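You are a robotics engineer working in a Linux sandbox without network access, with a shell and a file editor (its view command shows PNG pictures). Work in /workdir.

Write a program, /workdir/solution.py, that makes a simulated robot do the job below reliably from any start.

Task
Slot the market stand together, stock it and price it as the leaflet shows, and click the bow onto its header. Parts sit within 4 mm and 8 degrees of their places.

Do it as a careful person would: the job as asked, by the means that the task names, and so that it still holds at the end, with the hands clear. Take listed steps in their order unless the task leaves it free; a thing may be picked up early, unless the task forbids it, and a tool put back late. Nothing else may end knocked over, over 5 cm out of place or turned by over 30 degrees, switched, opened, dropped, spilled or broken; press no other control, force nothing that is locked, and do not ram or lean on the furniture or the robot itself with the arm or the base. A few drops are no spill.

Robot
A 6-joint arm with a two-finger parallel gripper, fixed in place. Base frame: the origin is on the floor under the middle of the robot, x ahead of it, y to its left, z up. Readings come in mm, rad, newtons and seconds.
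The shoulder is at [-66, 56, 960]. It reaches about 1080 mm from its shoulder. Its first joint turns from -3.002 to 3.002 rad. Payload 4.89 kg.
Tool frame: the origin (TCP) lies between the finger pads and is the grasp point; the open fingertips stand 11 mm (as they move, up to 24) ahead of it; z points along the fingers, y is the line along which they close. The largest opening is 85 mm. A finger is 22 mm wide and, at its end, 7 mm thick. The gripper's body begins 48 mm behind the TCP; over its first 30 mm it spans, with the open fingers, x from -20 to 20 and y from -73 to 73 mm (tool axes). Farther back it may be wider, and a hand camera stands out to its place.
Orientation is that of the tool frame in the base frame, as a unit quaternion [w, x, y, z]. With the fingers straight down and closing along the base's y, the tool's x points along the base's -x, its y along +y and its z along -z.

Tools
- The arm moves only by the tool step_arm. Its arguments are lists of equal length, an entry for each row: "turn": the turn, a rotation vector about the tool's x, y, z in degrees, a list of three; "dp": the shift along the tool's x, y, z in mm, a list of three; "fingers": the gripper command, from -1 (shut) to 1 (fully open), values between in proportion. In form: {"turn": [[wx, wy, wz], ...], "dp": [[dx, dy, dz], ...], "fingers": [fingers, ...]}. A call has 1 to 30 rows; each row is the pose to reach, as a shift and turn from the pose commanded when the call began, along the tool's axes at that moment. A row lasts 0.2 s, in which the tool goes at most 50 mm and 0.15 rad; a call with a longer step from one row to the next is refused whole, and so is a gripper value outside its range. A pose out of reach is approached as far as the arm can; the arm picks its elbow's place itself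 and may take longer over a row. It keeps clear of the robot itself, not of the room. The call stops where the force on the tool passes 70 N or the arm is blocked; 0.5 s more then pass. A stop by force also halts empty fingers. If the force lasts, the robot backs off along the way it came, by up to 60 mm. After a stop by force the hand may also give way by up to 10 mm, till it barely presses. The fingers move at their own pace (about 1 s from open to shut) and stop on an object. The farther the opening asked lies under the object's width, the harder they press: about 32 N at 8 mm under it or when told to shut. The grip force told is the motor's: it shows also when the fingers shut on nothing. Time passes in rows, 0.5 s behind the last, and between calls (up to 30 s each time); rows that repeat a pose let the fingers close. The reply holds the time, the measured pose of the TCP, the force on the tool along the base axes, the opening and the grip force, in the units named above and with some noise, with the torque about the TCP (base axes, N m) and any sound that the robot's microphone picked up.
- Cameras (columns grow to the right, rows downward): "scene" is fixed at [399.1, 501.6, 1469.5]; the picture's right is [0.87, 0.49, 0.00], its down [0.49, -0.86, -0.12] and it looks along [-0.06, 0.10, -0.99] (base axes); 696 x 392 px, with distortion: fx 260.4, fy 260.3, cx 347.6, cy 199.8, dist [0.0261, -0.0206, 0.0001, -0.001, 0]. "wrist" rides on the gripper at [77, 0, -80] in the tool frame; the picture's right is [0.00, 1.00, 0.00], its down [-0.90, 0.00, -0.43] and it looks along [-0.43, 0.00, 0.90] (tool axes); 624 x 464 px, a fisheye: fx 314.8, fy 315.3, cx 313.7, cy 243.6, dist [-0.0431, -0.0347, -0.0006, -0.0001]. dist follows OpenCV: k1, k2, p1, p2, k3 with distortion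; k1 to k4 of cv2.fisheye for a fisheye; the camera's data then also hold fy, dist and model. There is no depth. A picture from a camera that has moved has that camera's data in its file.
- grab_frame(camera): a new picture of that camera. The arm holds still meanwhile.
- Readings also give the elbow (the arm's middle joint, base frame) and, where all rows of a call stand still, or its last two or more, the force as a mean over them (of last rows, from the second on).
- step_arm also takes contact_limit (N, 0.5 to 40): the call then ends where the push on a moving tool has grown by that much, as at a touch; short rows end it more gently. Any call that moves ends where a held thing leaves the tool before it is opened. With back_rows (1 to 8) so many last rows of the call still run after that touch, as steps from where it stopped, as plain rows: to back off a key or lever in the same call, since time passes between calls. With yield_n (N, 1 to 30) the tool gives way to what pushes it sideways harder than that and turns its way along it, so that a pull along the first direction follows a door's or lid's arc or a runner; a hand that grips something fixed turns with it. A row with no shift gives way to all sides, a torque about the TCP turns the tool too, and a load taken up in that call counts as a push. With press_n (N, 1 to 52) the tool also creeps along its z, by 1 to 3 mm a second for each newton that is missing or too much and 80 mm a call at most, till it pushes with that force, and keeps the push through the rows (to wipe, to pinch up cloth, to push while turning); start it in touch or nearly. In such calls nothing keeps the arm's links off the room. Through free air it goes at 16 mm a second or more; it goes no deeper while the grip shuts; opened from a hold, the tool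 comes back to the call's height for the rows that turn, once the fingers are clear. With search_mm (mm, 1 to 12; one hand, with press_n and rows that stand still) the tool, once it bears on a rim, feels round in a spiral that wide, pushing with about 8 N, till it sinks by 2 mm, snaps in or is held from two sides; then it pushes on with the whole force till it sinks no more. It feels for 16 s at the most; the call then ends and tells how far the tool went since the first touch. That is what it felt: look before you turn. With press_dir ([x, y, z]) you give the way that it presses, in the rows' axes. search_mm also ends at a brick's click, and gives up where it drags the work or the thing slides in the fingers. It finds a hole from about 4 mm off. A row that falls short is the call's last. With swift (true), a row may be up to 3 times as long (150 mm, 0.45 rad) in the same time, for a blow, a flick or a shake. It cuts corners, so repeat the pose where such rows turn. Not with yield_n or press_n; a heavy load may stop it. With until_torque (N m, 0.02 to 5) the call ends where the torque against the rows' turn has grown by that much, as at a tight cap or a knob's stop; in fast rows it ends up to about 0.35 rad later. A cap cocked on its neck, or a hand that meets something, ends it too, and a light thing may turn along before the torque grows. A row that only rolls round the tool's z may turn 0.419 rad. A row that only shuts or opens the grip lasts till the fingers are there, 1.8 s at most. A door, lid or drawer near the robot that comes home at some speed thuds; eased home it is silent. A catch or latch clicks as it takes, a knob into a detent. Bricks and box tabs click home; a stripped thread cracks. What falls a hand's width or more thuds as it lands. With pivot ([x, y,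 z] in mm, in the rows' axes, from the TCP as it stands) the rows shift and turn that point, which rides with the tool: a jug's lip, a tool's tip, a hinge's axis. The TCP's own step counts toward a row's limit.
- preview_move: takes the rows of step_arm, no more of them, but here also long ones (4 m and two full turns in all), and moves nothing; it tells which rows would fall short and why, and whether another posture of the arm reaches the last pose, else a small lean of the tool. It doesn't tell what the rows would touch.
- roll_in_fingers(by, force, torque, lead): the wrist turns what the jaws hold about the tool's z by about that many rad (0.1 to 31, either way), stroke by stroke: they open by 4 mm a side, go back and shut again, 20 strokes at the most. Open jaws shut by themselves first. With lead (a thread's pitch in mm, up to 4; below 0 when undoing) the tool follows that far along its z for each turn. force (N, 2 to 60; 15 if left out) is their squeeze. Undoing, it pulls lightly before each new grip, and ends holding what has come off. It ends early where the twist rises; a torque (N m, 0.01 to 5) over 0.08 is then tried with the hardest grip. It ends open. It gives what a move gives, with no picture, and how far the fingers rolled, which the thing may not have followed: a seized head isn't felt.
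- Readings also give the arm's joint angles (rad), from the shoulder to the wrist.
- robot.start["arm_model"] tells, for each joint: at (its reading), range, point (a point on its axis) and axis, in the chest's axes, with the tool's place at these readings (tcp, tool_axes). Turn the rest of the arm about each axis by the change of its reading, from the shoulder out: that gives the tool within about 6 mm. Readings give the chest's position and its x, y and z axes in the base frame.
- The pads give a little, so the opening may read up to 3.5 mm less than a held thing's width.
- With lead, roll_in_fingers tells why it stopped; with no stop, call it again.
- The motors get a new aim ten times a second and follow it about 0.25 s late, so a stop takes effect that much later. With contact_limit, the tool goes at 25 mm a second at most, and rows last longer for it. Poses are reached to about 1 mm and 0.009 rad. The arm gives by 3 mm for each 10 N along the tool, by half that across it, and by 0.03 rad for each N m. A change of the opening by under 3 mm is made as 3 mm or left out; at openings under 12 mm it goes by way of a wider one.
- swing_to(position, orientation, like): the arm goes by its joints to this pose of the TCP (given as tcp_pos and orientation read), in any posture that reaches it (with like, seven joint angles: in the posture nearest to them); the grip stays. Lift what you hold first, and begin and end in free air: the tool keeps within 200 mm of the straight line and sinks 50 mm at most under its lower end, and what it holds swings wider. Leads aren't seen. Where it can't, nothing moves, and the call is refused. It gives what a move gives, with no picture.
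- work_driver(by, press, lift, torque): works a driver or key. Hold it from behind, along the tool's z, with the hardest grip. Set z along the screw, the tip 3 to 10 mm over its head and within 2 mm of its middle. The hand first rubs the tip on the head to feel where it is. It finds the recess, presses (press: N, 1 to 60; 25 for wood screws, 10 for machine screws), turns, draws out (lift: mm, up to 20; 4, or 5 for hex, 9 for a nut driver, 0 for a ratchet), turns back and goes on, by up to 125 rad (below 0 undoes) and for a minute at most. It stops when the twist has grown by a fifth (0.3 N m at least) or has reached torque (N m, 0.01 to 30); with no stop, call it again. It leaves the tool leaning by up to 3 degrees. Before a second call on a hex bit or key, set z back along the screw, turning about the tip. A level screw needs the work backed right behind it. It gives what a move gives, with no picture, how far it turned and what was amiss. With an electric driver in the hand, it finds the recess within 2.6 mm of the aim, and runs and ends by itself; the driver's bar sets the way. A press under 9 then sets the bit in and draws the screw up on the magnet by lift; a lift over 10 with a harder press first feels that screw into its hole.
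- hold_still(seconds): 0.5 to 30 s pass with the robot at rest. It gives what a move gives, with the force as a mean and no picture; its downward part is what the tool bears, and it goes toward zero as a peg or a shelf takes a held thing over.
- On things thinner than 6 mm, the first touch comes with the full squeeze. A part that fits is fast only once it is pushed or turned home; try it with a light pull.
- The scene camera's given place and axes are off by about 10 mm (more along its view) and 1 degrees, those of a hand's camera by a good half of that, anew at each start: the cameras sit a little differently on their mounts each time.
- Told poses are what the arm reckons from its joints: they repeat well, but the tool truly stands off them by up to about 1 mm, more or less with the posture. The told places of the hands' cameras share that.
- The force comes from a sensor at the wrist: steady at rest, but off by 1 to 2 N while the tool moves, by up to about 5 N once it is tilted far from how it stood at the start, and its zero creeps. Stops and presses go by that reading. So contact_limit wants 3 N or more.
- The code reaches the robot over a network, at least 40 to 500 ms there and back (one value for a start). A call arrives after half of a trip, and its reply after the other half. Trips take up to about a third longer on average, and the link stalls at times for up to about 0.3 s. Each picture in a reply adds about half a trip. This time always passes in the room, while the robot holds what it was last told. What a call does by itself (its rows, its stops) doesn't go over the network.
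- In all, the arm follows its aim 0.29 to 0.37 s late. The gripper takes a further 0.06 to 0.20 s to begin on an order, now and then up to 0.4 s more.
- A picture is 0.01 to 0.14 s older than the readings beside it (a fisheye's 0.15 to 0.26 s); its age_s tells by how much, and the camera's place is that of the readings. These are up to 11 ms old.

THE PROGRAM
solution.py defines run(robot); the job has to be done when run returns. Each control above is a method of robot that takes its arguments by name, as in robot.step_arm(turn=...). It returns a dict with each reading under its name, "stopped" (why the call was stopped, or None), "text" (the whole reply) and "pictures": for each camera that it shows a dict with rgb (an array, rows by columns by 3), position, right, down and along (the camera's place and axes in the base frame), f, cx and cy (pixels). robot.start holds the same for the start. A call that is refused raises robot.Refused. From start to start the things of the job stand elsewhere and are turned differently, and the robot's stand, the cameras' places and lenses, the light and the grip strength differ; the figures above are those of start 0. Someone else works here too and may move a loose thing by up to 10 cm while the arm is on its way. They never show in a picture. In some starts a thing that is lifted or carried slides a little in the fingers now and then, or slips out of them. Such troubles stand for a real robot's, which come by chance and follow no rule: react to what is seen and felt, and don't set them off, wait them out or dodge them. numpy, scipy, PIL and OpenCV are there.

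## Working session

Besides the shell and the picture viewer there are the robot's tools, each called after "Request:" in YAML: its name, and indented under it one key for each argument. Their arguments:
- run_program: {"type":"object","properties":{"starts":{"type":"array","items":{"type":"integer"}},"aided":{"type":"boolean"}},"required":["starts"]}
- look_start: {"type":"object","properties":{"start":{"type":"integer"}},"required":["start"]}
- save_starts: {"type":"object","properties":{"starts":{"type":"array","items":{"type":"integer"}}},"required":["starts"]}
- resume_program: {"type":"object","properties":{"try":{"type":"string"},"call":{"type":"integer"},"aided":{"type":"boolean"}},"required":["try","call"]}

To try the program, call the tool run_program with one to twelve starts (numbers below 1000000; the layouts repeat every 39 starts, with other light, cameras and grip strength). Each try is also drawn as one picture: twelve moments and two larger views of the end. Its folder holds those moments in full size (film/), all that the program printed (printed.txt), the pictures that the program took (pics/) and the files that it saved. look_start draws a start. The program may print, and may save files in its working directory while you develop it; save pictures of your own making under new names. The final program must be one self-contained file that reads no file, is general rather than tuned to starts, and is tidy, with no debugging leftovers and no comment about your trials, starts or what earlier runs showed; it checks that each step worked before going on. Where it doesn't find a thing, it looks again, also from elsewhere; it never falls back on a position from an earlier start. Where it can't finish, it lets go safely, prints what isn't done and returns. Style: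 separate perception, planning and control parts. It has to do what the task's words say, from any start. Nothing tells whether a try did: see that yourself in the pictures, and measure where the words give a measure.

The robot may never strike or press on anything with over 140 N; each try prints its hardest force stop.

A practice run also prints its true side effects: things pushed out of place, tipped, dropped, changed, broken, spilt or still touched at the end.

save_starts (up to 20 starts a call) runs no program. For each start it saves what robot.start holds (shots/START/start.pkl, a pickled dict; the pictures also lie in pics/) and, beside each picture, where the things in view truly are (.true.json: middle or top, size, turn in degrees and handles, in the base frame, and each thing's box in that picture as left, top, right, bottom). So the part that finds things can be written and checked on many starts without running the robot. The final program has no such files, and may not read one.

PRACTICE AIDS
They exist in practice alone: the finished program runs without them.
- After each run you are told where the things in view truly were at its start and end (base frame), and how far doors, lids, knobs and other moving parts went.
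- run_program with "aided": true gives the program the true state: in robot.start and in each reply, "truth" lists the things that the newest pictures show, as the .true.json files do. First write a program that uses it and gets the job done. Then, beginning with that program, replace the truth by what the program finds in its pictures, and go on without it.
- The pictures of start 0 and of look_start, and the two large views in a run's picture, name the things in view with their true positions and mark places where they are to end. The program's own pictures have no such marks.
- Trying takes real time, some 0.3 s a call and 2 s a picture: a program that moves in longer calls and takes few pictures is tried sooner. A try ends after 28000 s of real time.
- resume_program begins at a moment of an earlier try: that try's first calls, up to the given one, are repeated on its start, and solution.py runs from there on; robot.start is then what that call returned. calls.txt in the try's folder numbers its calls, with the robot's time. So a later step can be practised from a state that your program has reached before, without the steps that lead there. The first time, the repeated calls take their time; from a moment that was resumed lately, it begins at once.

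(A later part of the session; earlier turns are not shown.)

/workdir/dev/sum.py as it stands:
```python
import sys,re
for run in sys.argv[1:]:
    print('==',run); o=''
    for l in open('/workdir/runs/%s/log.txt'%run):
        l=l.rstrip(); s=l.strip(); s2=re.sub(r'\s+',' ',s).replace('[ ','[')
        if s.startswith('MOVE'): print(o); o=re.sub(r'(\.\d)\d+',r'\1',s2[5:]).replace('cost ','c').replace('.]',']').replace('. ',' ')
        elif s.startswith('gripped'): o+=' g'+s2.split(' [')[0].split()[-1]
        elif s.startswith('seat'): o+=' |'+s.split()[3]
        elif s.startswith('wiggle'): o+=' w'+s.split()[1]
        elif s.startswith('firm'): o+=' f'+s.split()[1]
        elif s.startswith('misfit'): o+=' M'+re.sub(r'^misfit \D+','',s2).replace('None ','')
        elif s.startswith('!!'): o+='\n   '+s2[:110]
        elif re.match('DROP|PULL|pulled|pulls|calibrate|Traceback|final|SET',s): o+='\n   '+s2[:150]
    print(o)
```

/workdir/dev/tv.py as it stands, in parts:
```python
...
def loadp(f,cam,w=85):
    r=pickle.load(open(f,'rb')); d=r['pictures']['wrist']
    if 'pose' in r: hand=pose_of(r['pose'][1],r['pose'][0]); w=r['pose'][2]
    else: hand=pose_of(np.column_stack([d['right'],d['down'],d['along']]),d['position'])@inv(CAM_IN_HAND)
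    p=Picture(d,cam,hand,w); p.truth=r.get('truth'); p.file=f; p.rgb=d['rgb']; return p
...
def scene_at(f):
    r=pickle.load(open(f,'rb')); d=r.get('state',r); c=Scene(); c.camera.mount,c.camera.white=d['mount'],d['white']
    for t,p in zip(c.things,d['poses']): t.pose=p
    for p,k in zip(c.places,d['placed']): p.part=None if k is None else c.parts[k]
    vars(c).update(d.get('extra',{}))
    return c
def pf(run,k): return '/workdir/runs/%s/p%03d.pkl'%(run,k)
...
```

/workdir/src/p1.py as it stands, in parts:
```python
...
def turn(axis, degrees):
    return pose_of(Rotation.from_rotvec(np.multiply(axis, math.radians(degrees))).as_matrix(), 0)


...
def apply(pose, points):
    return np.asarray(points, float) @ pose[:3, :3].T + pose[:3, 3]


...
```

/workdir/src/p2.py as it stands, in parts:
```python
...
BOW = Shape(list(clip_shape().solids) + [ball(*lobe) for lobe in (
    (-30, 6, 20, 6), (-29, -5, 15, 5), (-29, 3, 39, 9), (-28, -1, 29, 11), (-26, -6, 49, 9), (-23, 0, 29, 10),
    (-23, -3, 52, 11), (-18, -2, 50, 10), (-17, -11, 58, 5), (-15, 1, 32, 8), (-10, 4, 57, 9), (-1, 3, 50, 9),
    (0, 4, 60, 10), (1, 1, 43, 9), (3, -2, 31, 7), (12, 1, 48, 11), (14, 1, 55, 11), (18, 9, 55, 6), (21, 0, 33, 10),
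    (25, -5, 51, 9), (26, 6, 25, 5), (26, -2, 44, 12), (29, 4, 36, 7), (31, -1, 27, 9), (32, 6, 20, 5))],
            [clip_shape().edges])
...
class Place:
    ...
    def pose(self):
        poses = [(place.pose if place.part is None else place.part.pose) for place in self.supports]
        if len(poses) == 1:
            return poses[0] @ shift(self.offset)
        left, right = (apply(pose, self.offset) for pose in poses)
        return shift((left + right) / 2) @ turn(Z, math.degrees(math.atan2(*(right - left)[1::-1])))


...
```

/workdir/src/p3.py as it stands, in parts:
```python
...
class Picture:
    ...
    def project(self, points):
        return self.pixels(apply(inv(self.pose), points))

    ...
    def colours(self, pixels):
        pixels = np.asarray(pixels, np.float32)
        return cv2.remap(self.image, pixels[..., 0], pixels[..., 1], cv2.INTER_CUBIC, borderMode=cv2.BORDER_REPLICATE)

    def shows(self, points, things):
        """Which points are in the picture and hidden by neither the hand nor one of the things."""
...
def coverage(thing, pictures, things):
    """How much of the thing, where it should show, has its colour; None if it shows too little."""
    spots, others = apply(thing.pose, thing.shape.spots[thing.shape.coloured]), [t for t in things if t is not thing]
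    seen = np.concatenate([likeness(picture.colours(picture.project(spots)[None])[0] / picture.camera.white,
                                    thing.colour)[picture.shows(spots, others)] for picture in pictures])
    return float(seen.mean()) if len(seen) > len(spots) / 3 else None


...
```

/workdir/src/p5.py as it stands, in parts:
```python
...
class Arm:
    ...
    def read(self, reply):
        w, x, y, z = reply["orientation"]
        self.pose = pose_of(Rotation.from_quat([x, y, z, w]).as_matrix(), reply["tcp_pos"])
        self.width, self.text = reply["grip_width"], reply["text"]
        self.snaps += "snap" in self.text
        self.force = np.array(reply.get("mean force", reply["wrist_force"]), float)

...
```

View /workdir/view/m.png

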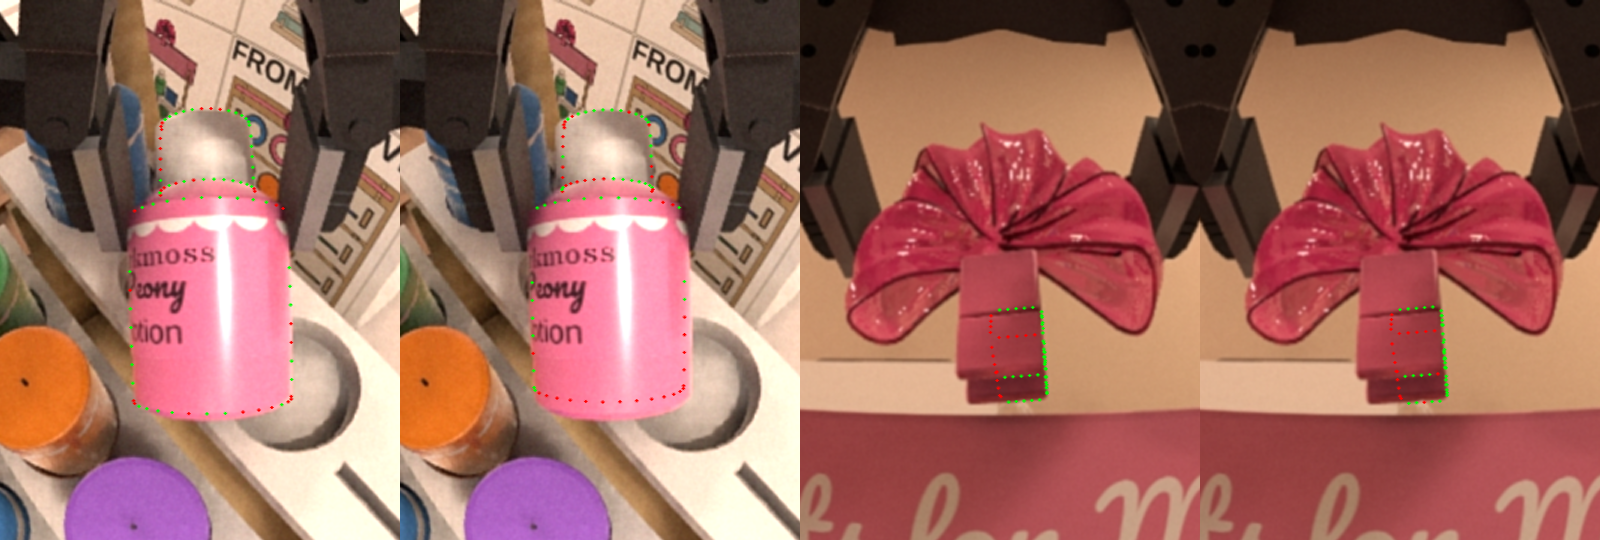

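```bash
cd /workdir && cat > dev/t30.py <<'E'
exec(open('/workdir/dev/tv.py').read())
import re
R=[]
for run in sys.argv[1:]:
    L=open('runs/%s/log.txt'%run).read().split('\n')
    for i,l in enumerate(L):
        if l.startswith('MOVE') and L[i+1].startswith('   pic'):
            k=int(L[i+1].split()[1]); c=scene_at(pf(run,k)); p=loadp(pf(run,k),c.camera)
            for t in c.parts:
                if t.pose is None or not t.colour or t.shape is BOW: continue
                v=coverage(t,[p],c.things)
                if v is None: continue
                d=min([np.linalg.norm(q['centre']-t.middle) for q in p.truth]+[99])
                R.append((v,d))
                if (v<.3 and d<8) or (d>8 and v>.15): print(run[9:],k,t.name,'cov %.2f off %.0f dist %.0f'%(v,d,np.linalg.norm(t.middle-p.pose[:3,3])),t in c.stand)
R=np.array(R); print(len(R),np.percentile(R[R[:,1]<8,0],[1,5,25,50]),(R[:,1]>8).sum())
E
python dev/t30.py $(ls runs | grep 034) | tail -50; python - <<'E'
exec(open('/workdir/dev/tv.py').read())
run='034_start1220'
best=None
for k in range(3,14):
    c=scene_at(pf(run,20)); p=loadp(pf(run,k),c.camera); q=p.project(apply(c.leaflet.pose,[(-200,5,20),(200,5,20),(200,70,290),(-200,70,290)])); print(k,q.round().tolist())
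E
```

```text
1502 62 blue card cov 0.69 off 58 dist 207 False
1502 66 pink lotion cov 0.87 off 67 dist 209 False
1502 66 green lotion cov 0.76 off 91 dist 250 False
1502 66 blue card cov 0.70 off 58 dist 158 False
1502 70 blue lotion cov 0.81 off 92 dist 170 False
1502 70 pink lotion cov 0.92 off 67 dist 179 False
1502 70 green lotion cov 0.77 off 91 dist 207 False
1502 74 blue lotion cov 0.71 off 93 dist 143 False
1502 74 pink lotion cov 0.64 off 86 dist 138 False
1502 74 green lotion cov 0.68 off 99 dist 159 False
1502 78 pink lotion cov 0.68 off 86 dist 140 False
1502 78 green lotion cov 0.51 off 99 dist 180 False
1502 82 green lotion cov 0.68 off 99 dist 140 False
1502 86 blue card cov 0.92 off 58 dist 134 False
1502 90 blue card cov 0.84 off 99 dist 138 False
1502 94 blue card cov 0.68 off 99 dist 153 False
1551 15 pink lotion cov 0.91 off 61 dist 257 False
1551 15 green lotion cov 0.81 off 82 dist 305 False
1551 15 blue card cov 0.73 off 55 dist 179 False
1551 19 pink lotion cov 0.88 off 61 dist 275 False
1551 19 green lotion cov 0.80 off 82 dist 329 False
1551 19 blue card cov 0.71 off 55 dist 192 False
1551 23 pink lotion cov 0.50 off 61 dist 142 False
1551 23 green lotion cov 0.49 off 82 dist 133 False
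1551 43 green lotion cov 0.85 off 82 dist 262 False
1551 43 blue card cov 0.94 off 55 dist 126 False
1551 47 green lotion cov 0.90 off 82 dist 257 False
1551 51 blue card cov 0.81 off 58 dist 112 False
1551 58 pink lotion cov 0.67 off 68 dist 227 False
1551 58 blue card cov 0.89 off 58 dist 120 False
1551 62 pink lotion cov 0.87 off 68 dist 211 False
1551 62 green lotion cov 0.86 off 82 dist 196 False
1551 62 blue card cov 0.74 off 58 dist 211 False
1551 66 pink lotion cov 0.83 off 68 dist 206 False
1551 66 green lotion cov 0.87 off 99 dist 261 False
1551 66 blue card cov 0.69 off 58 dist 154 False
1551 70 pink lotion cov 0.93 off 68 dist 184 False
1551 70 green lotion cov 0.82 off 99 dist 186 False
1551 70 blue card cov 0.79 off 58 dist 176 False
1551 83 pink lotion cov 0.64 off 61 dist 129 False
1551 83 green lotion cov 0.79 off 99 dist 162 False
1551 87 pink lotion cov 0.73 off 85 dist 136 False
1551 87 green lotion cov 0.62 off 99 dist 130 False
1551 97 header cov 0.56 off 50 dist 161 False
1551 104 green lotion cov 0.75 off 99 dist 142 False
1551 104 header cov 0.60 off 50 dist 185 False
1551 112 green lotion cov 0.78 off 99 dist 142 False
1551 112 header cov 0.60 off 50 dist 183 False
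1551 152 header cov 0.31 off 50 dist 132 False
1061 [0.42 0.52 0.74 0.83] 367
3 [[621.0, 224.0], [532.0, 245.0], [597.0, 372.0], [647.0, 296.0]]
4 [[480.0, -40.0], [472.0, 39.0], [589.0, 50.0], [529.0, -17.0]]
5 [[630.0, 239.0], [543.0, 266.0], [573.0, 415.0], [640.0, 331.0]]
6 [[487.0, 30.0], [400.0, 232.0], [579.0, 329.0], [581.0, 38.0]]
7 [[496.0, 364.0], [240.0, 299.0], [180.0, 528.0], [507.0, 505.0]]
8 [[224.0, 428.0], [194.0, 166.0], [-9.0, 185.0], [133.0, 515.0]]
9 [[474.0, 208.0], [214.0, 123.0], [161.0, 382.0], [474.0, 387.0]]
10 [[325.0, 304.0], [80.0, 163.0], [-10.0, 326.0], [291.0, 501.0]]
11 [[198.0, 248.0], [274.0, -29.0], [147.0, -50.0], [12.0, 299.0]]
12 [[633.0, 302.0], [529.0, 352.0], [530.0, 503.0], [621.0, 382.0]]
13 [[637.0, 310.0], [539.0, 370.0], [524.0, 508.0], [619.0, 387.0]]
```

```bash
cd /workdir && python - <<'E'
exec(open('/workdir/dev/tv.py').read())
run='034_start1220'; c=scene_at(pf(run,20)); ims=[]
ks=[]
for k in range(3,110):
    p=loadp(pf(run,k),c.camera); F=c.leaflet.pose@turn(X,76)
    g=apply(F,np.stack(np.meshgrid(np.linspace(-210,210,20),np.linspace(305,8,20),[0]),-1)[:,:,0]); q=p.project(g)
    if p.shows(g.reshape(-1,3),[t for t in scene_at(pf(run,k)).things[3:]]).mean()>.8: ks.append((cv2.contourArea(cv2.convexHull(q.reshape(-1,2).astype(np.float32))),k))
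k=max(ks)[1]; print(ks); p=loadp(pf(run,k),c.camera)
g=apply(F,np.stack(np.meshgrid(np.linspace(-210,210,1050),np.linspace(305,8,742),[0]),-1)[:,:,0])
cv2.imwrite('view/m.png',p.colours(p.project(g))[:,:,::-1].clip(0,255).astype(np.uint8))
E
```

```text
Traceback (most recent call last):
  File "<stdin>", line 8, in <module>
ValueError: max() iterable argument is empty
```

View /workdir/view/m.png

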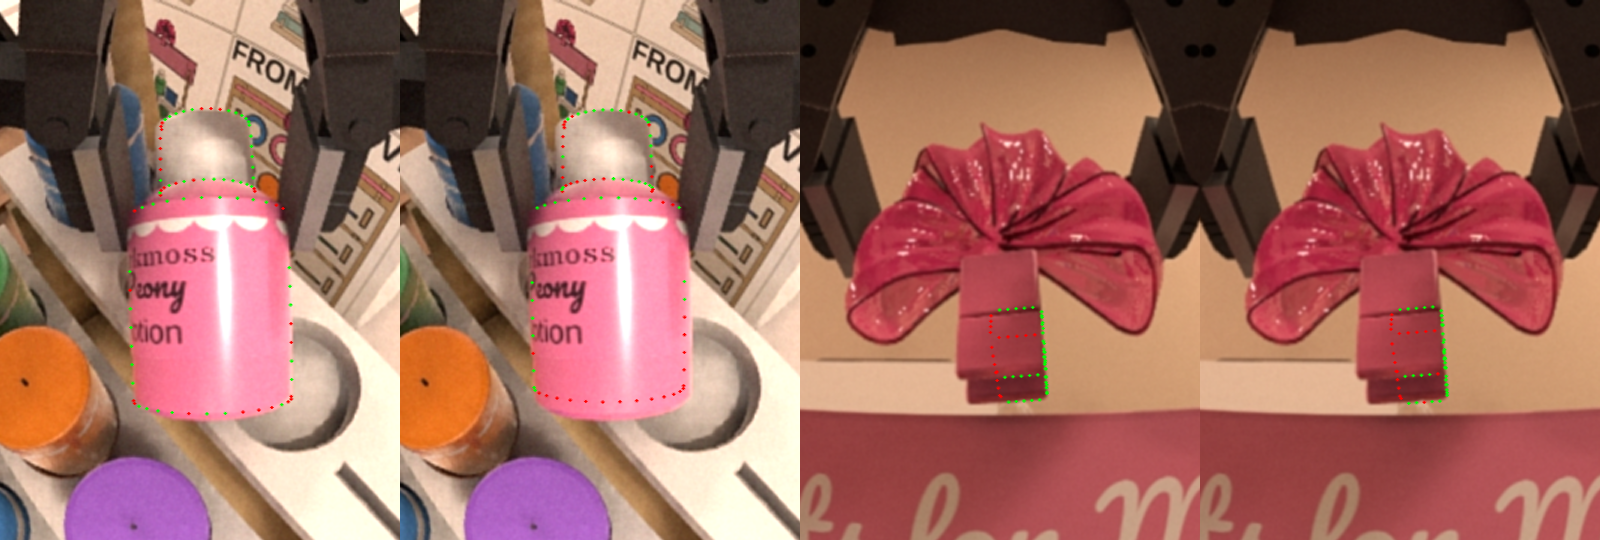

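```bash
cd /workdir && python - <<'E'
exec(open('/workdir/dev/tv.py').read())
run='034_start1220'; c=scene_at(pf(run,20)); F=c.leaflet.pose@turn(X,76)
p=loadp(pf(run,9),c.camera)
g=apply(F,np.stack(np.meshgrid(np.linspace(-210,210,1050),np.linspace(305,8,742),[0]),-1)[:,:,0])
cv2.imwrite('view/m.png',p.colours(p.project(g))[:,:,::-1].clip(0,255).astype(np.uint8))
E
ls view | head -50
```

```text
a.png
b.png
m.png
m2.png
scenes0.png
scenes12.png
scenes18.png
scenes6.png
```

View /workdir/view/m.png

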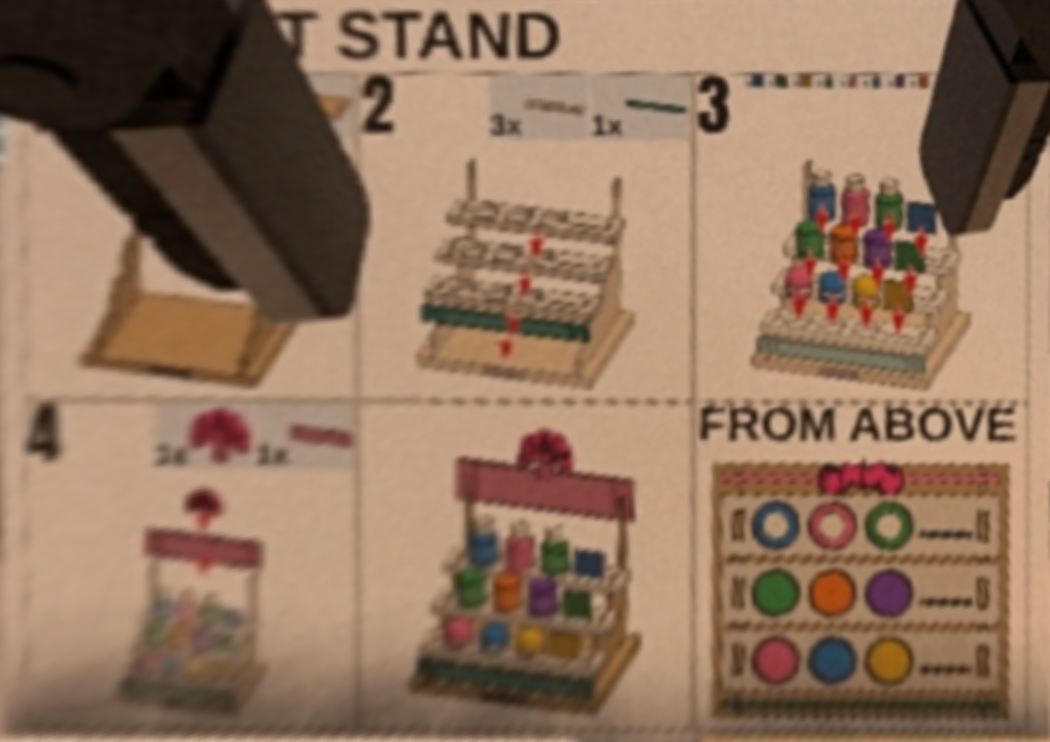

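```bash
cd /workdir && for r in $(ls runs | grep -E '^03[04]|^02[6-9]'); do python dev/sum.py $r | awk '/^bow/{f=1} f' | tr -d '\n' | sed -E 's/!! call [0-9]+ [0-9.]+ \[[^]]*\]//g; s/ +/ /g' | cut -c1-330; echo " <$r>"; done | grep bow; grep -A8 "MOVE bow" runs/034_start1351/log.txt | head -9; grep "search bow" runs/034*/log.txt | tr -s ' '
```

```text
bow c6.6 [0 -8 32] 0.0 85 [65 -0 0] g50.4bow c5.3 [0 -6 30] 0.0 85 [45 -0 0] g50.0bow c5.3 [0 -5 29] 0.0 85 [35 -0 0] g50.4bow c4.9 [0 4 28] 0.0 85 [30 -0 0] g50.4bow c5.6 [0 -6 29] 0.0 85 [40 -0 0] g50.8bow c5.6 [0 -6 29] 0.0 85 [40 -0 0] g50.4 Traceback (most recent call last):
bow c1.6 [5 0 35] 0 47.4 [5 35 -82] g33.2 |5.4 f0.4 |4.0 f0.5 |0.8 f0.2 |2.5 f0.9 |12.6 w11.1 w9.6 f0.3 |2.1 33.2 heard: snap f0.5 M0.46 0.99 [0. -2.1 0.6] [0.3 1.6 178.8]
bow c3.4 [0 -8 34] 0.0 64.4 [60 -0 0] SET bow the fingers met somethingbow c4.6 [0 1 34] 0.0 64.4 [20 -0 0] SET bow the fingers met somethingbow c3.1 [0 -8 34] 0.0 64.4 [60 -0 0] SET bow it is not where it was seenbow c2.2 [0 -4 30] 0.0 64.4 [30 -0 0] SET bow the fingers met somethingbow c2.2 [0 -4 30] 0.0 64.4 [30 -0 0] SET bow
bow c5.0 [0 -9 39] 0.0 85 [91 -25 15] g66.0 78.3 heard: snap |2.6 f1.9 M0.57 0.99 [-0.7 -0.2 -0. ] [-2.5 -0.6 -179.8]
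bow c0.1 [0 0 29] 0 85 [-0 0 17] g65.3 77.3 heard: snap |2.0 f2.1 M0.56 0.99 [-0.2 -0.6 0.3] [1.9 1.8 179.7]
bow c0.1 [0 0 29] 0 85 [0 -0 12] g64.7 |12.9 w12.9 w12.9 |12.7 w9.6 w2.6 77.2 heard: snap f0.7 M0.60 0.99 [0. -0. 0.2] [2.4 -0. 179.9]
bow c3.8 [0 9 36] 0.0 85 [75 -27 20] g65.5 |14.9 w15.0 w14.8 |9.6 w9.8 w9.8 f8.8 |8.9 w8.8 w8.7 f6.7 |14.0 w14.0 w14.0 |13.9 w13.8 w14.0 |13.8 w13.9 w14.0 |9.4 w9.1 w9.2 f7.5 |6.7 w5.0 f-0.6 f-2.0 f-2.0 f-2.4 SET bow it does not go into its place 64.4 stopped in row 24: the held thing left the tool; the commanded p DROP bow [423
bow c5.3 [0 3 36] 0.0 85 [58 -15 14] g64.4 |11.4 w9.3 w4.5 f3.7 f2.8 78.4 heard: snap f-1.7 M0.46 0.96 [0.5 0.9 -0.2] [0.2 -0.1 -0.7]
bow c4.7 [0 -9 38] 0.0 85 [90 -8 5] g65.7 |3.9 f3.6 f2.4 f2.5 f2.5 |17.1 w17.0 w17.0 |17.1 w16.8 w16.9 |4.1 77.5 heard: snap f-0.5 M0.53 1.0 [0.2 -0.5 -0. ] [1.5 -0.4 -179.8]
bow c0.1 [0 0 29] 0 85 [-0 0 20] g65.2 |3.8 76.8 heard: snap f2.3 M0.50 0.98 [-0.8 -0.7 0.7] [2.7 1.5 179.6]
MOVE bow cost 3.8 [ 0.  9. 36.] 0.0 85 [ 75. -27.  20.]
   pic 98 call 578 t 893.3
  confirm bow 0.36 0.92 [ 2.8 -0.7  1.7] [-1.3 -4.  -1.5]
   pic 99 call 582 t 897.7
  confirm bow 0.32 0.92 [ 2.9 -0.3  0.5] [-0.3 -2.4 -0.1]
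  confirm bow 0.30 0.91 [ 0.1  0.1 -0.1] [ 0. -0. -0.]
  gripped bow 65.5 [ 0.2  0.2 -1.2] [-0.1 -0.   0.2]
   pic 100 call 590 t 919.1
  in hand 0.32 [  5.7  -0.1 -13.7] [ 0.   4.3 -0.1] 0.32
runs/034_start1201/log.txt: search bow 0.54 0.93 [ 159.7 -177. 13.6] [ 16.7 118.1 129.3]
runs/034_start1220/log.txt: search bow 0.55 0.94 [ 125.4 -107.1 28.9] [81.2 76.4 57.1]
runs/034_start1270/log.txt: search bow 0.67 0.98 [ 123.8 -111.6 16.3] [ 0.6 0.2 89.7]
runs/034_start1315/log.txt: search bow 0.66 0.98 [ 123.7 -111.4 16.3] [ 0.6 -0. 89.8]
runs/034_start1351/log.txt: search bow 0.45 0.91 [ 125.8 -121.6 15.4] [-51. 88.9 -85.5]
runs/034_start1351/log.txt: search bow 0.59 0.99 [ 58.1 -111.2 23.2] [58.2 70.4 65.2]
runs/034_start1351/log.txt: search bow 0.50 0.99 [ 57.9 -111. 23.1] [58.3 71.4 63.7]
runs/034_start1401/log.txt: search bow 0.52 0.95 [ 173.9 -179.2 10.3] [-82.1 -22.9 35.4]
runs/034_start1442/log.txt: search bow 0.55 0.98 [ 132.3 -105.9 23.5] [88.4 57.6 41.5]
runs/034_start1452/log.txt: search bow 0.63 0.98 [ 123.7 -111.5 16.3] [ 0.4 0.3 89.9]
runs/034_start1502/log.txt: search bow 0.64 0.97 [ 123.6 -111.8 16.3] [ 0.4 0.1 89.8]
runs/034_start1551/log.txt: search bow 0.52 0.91 [ 150.4 -105.7 15.7] [83.9 20.5 6.3]
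```

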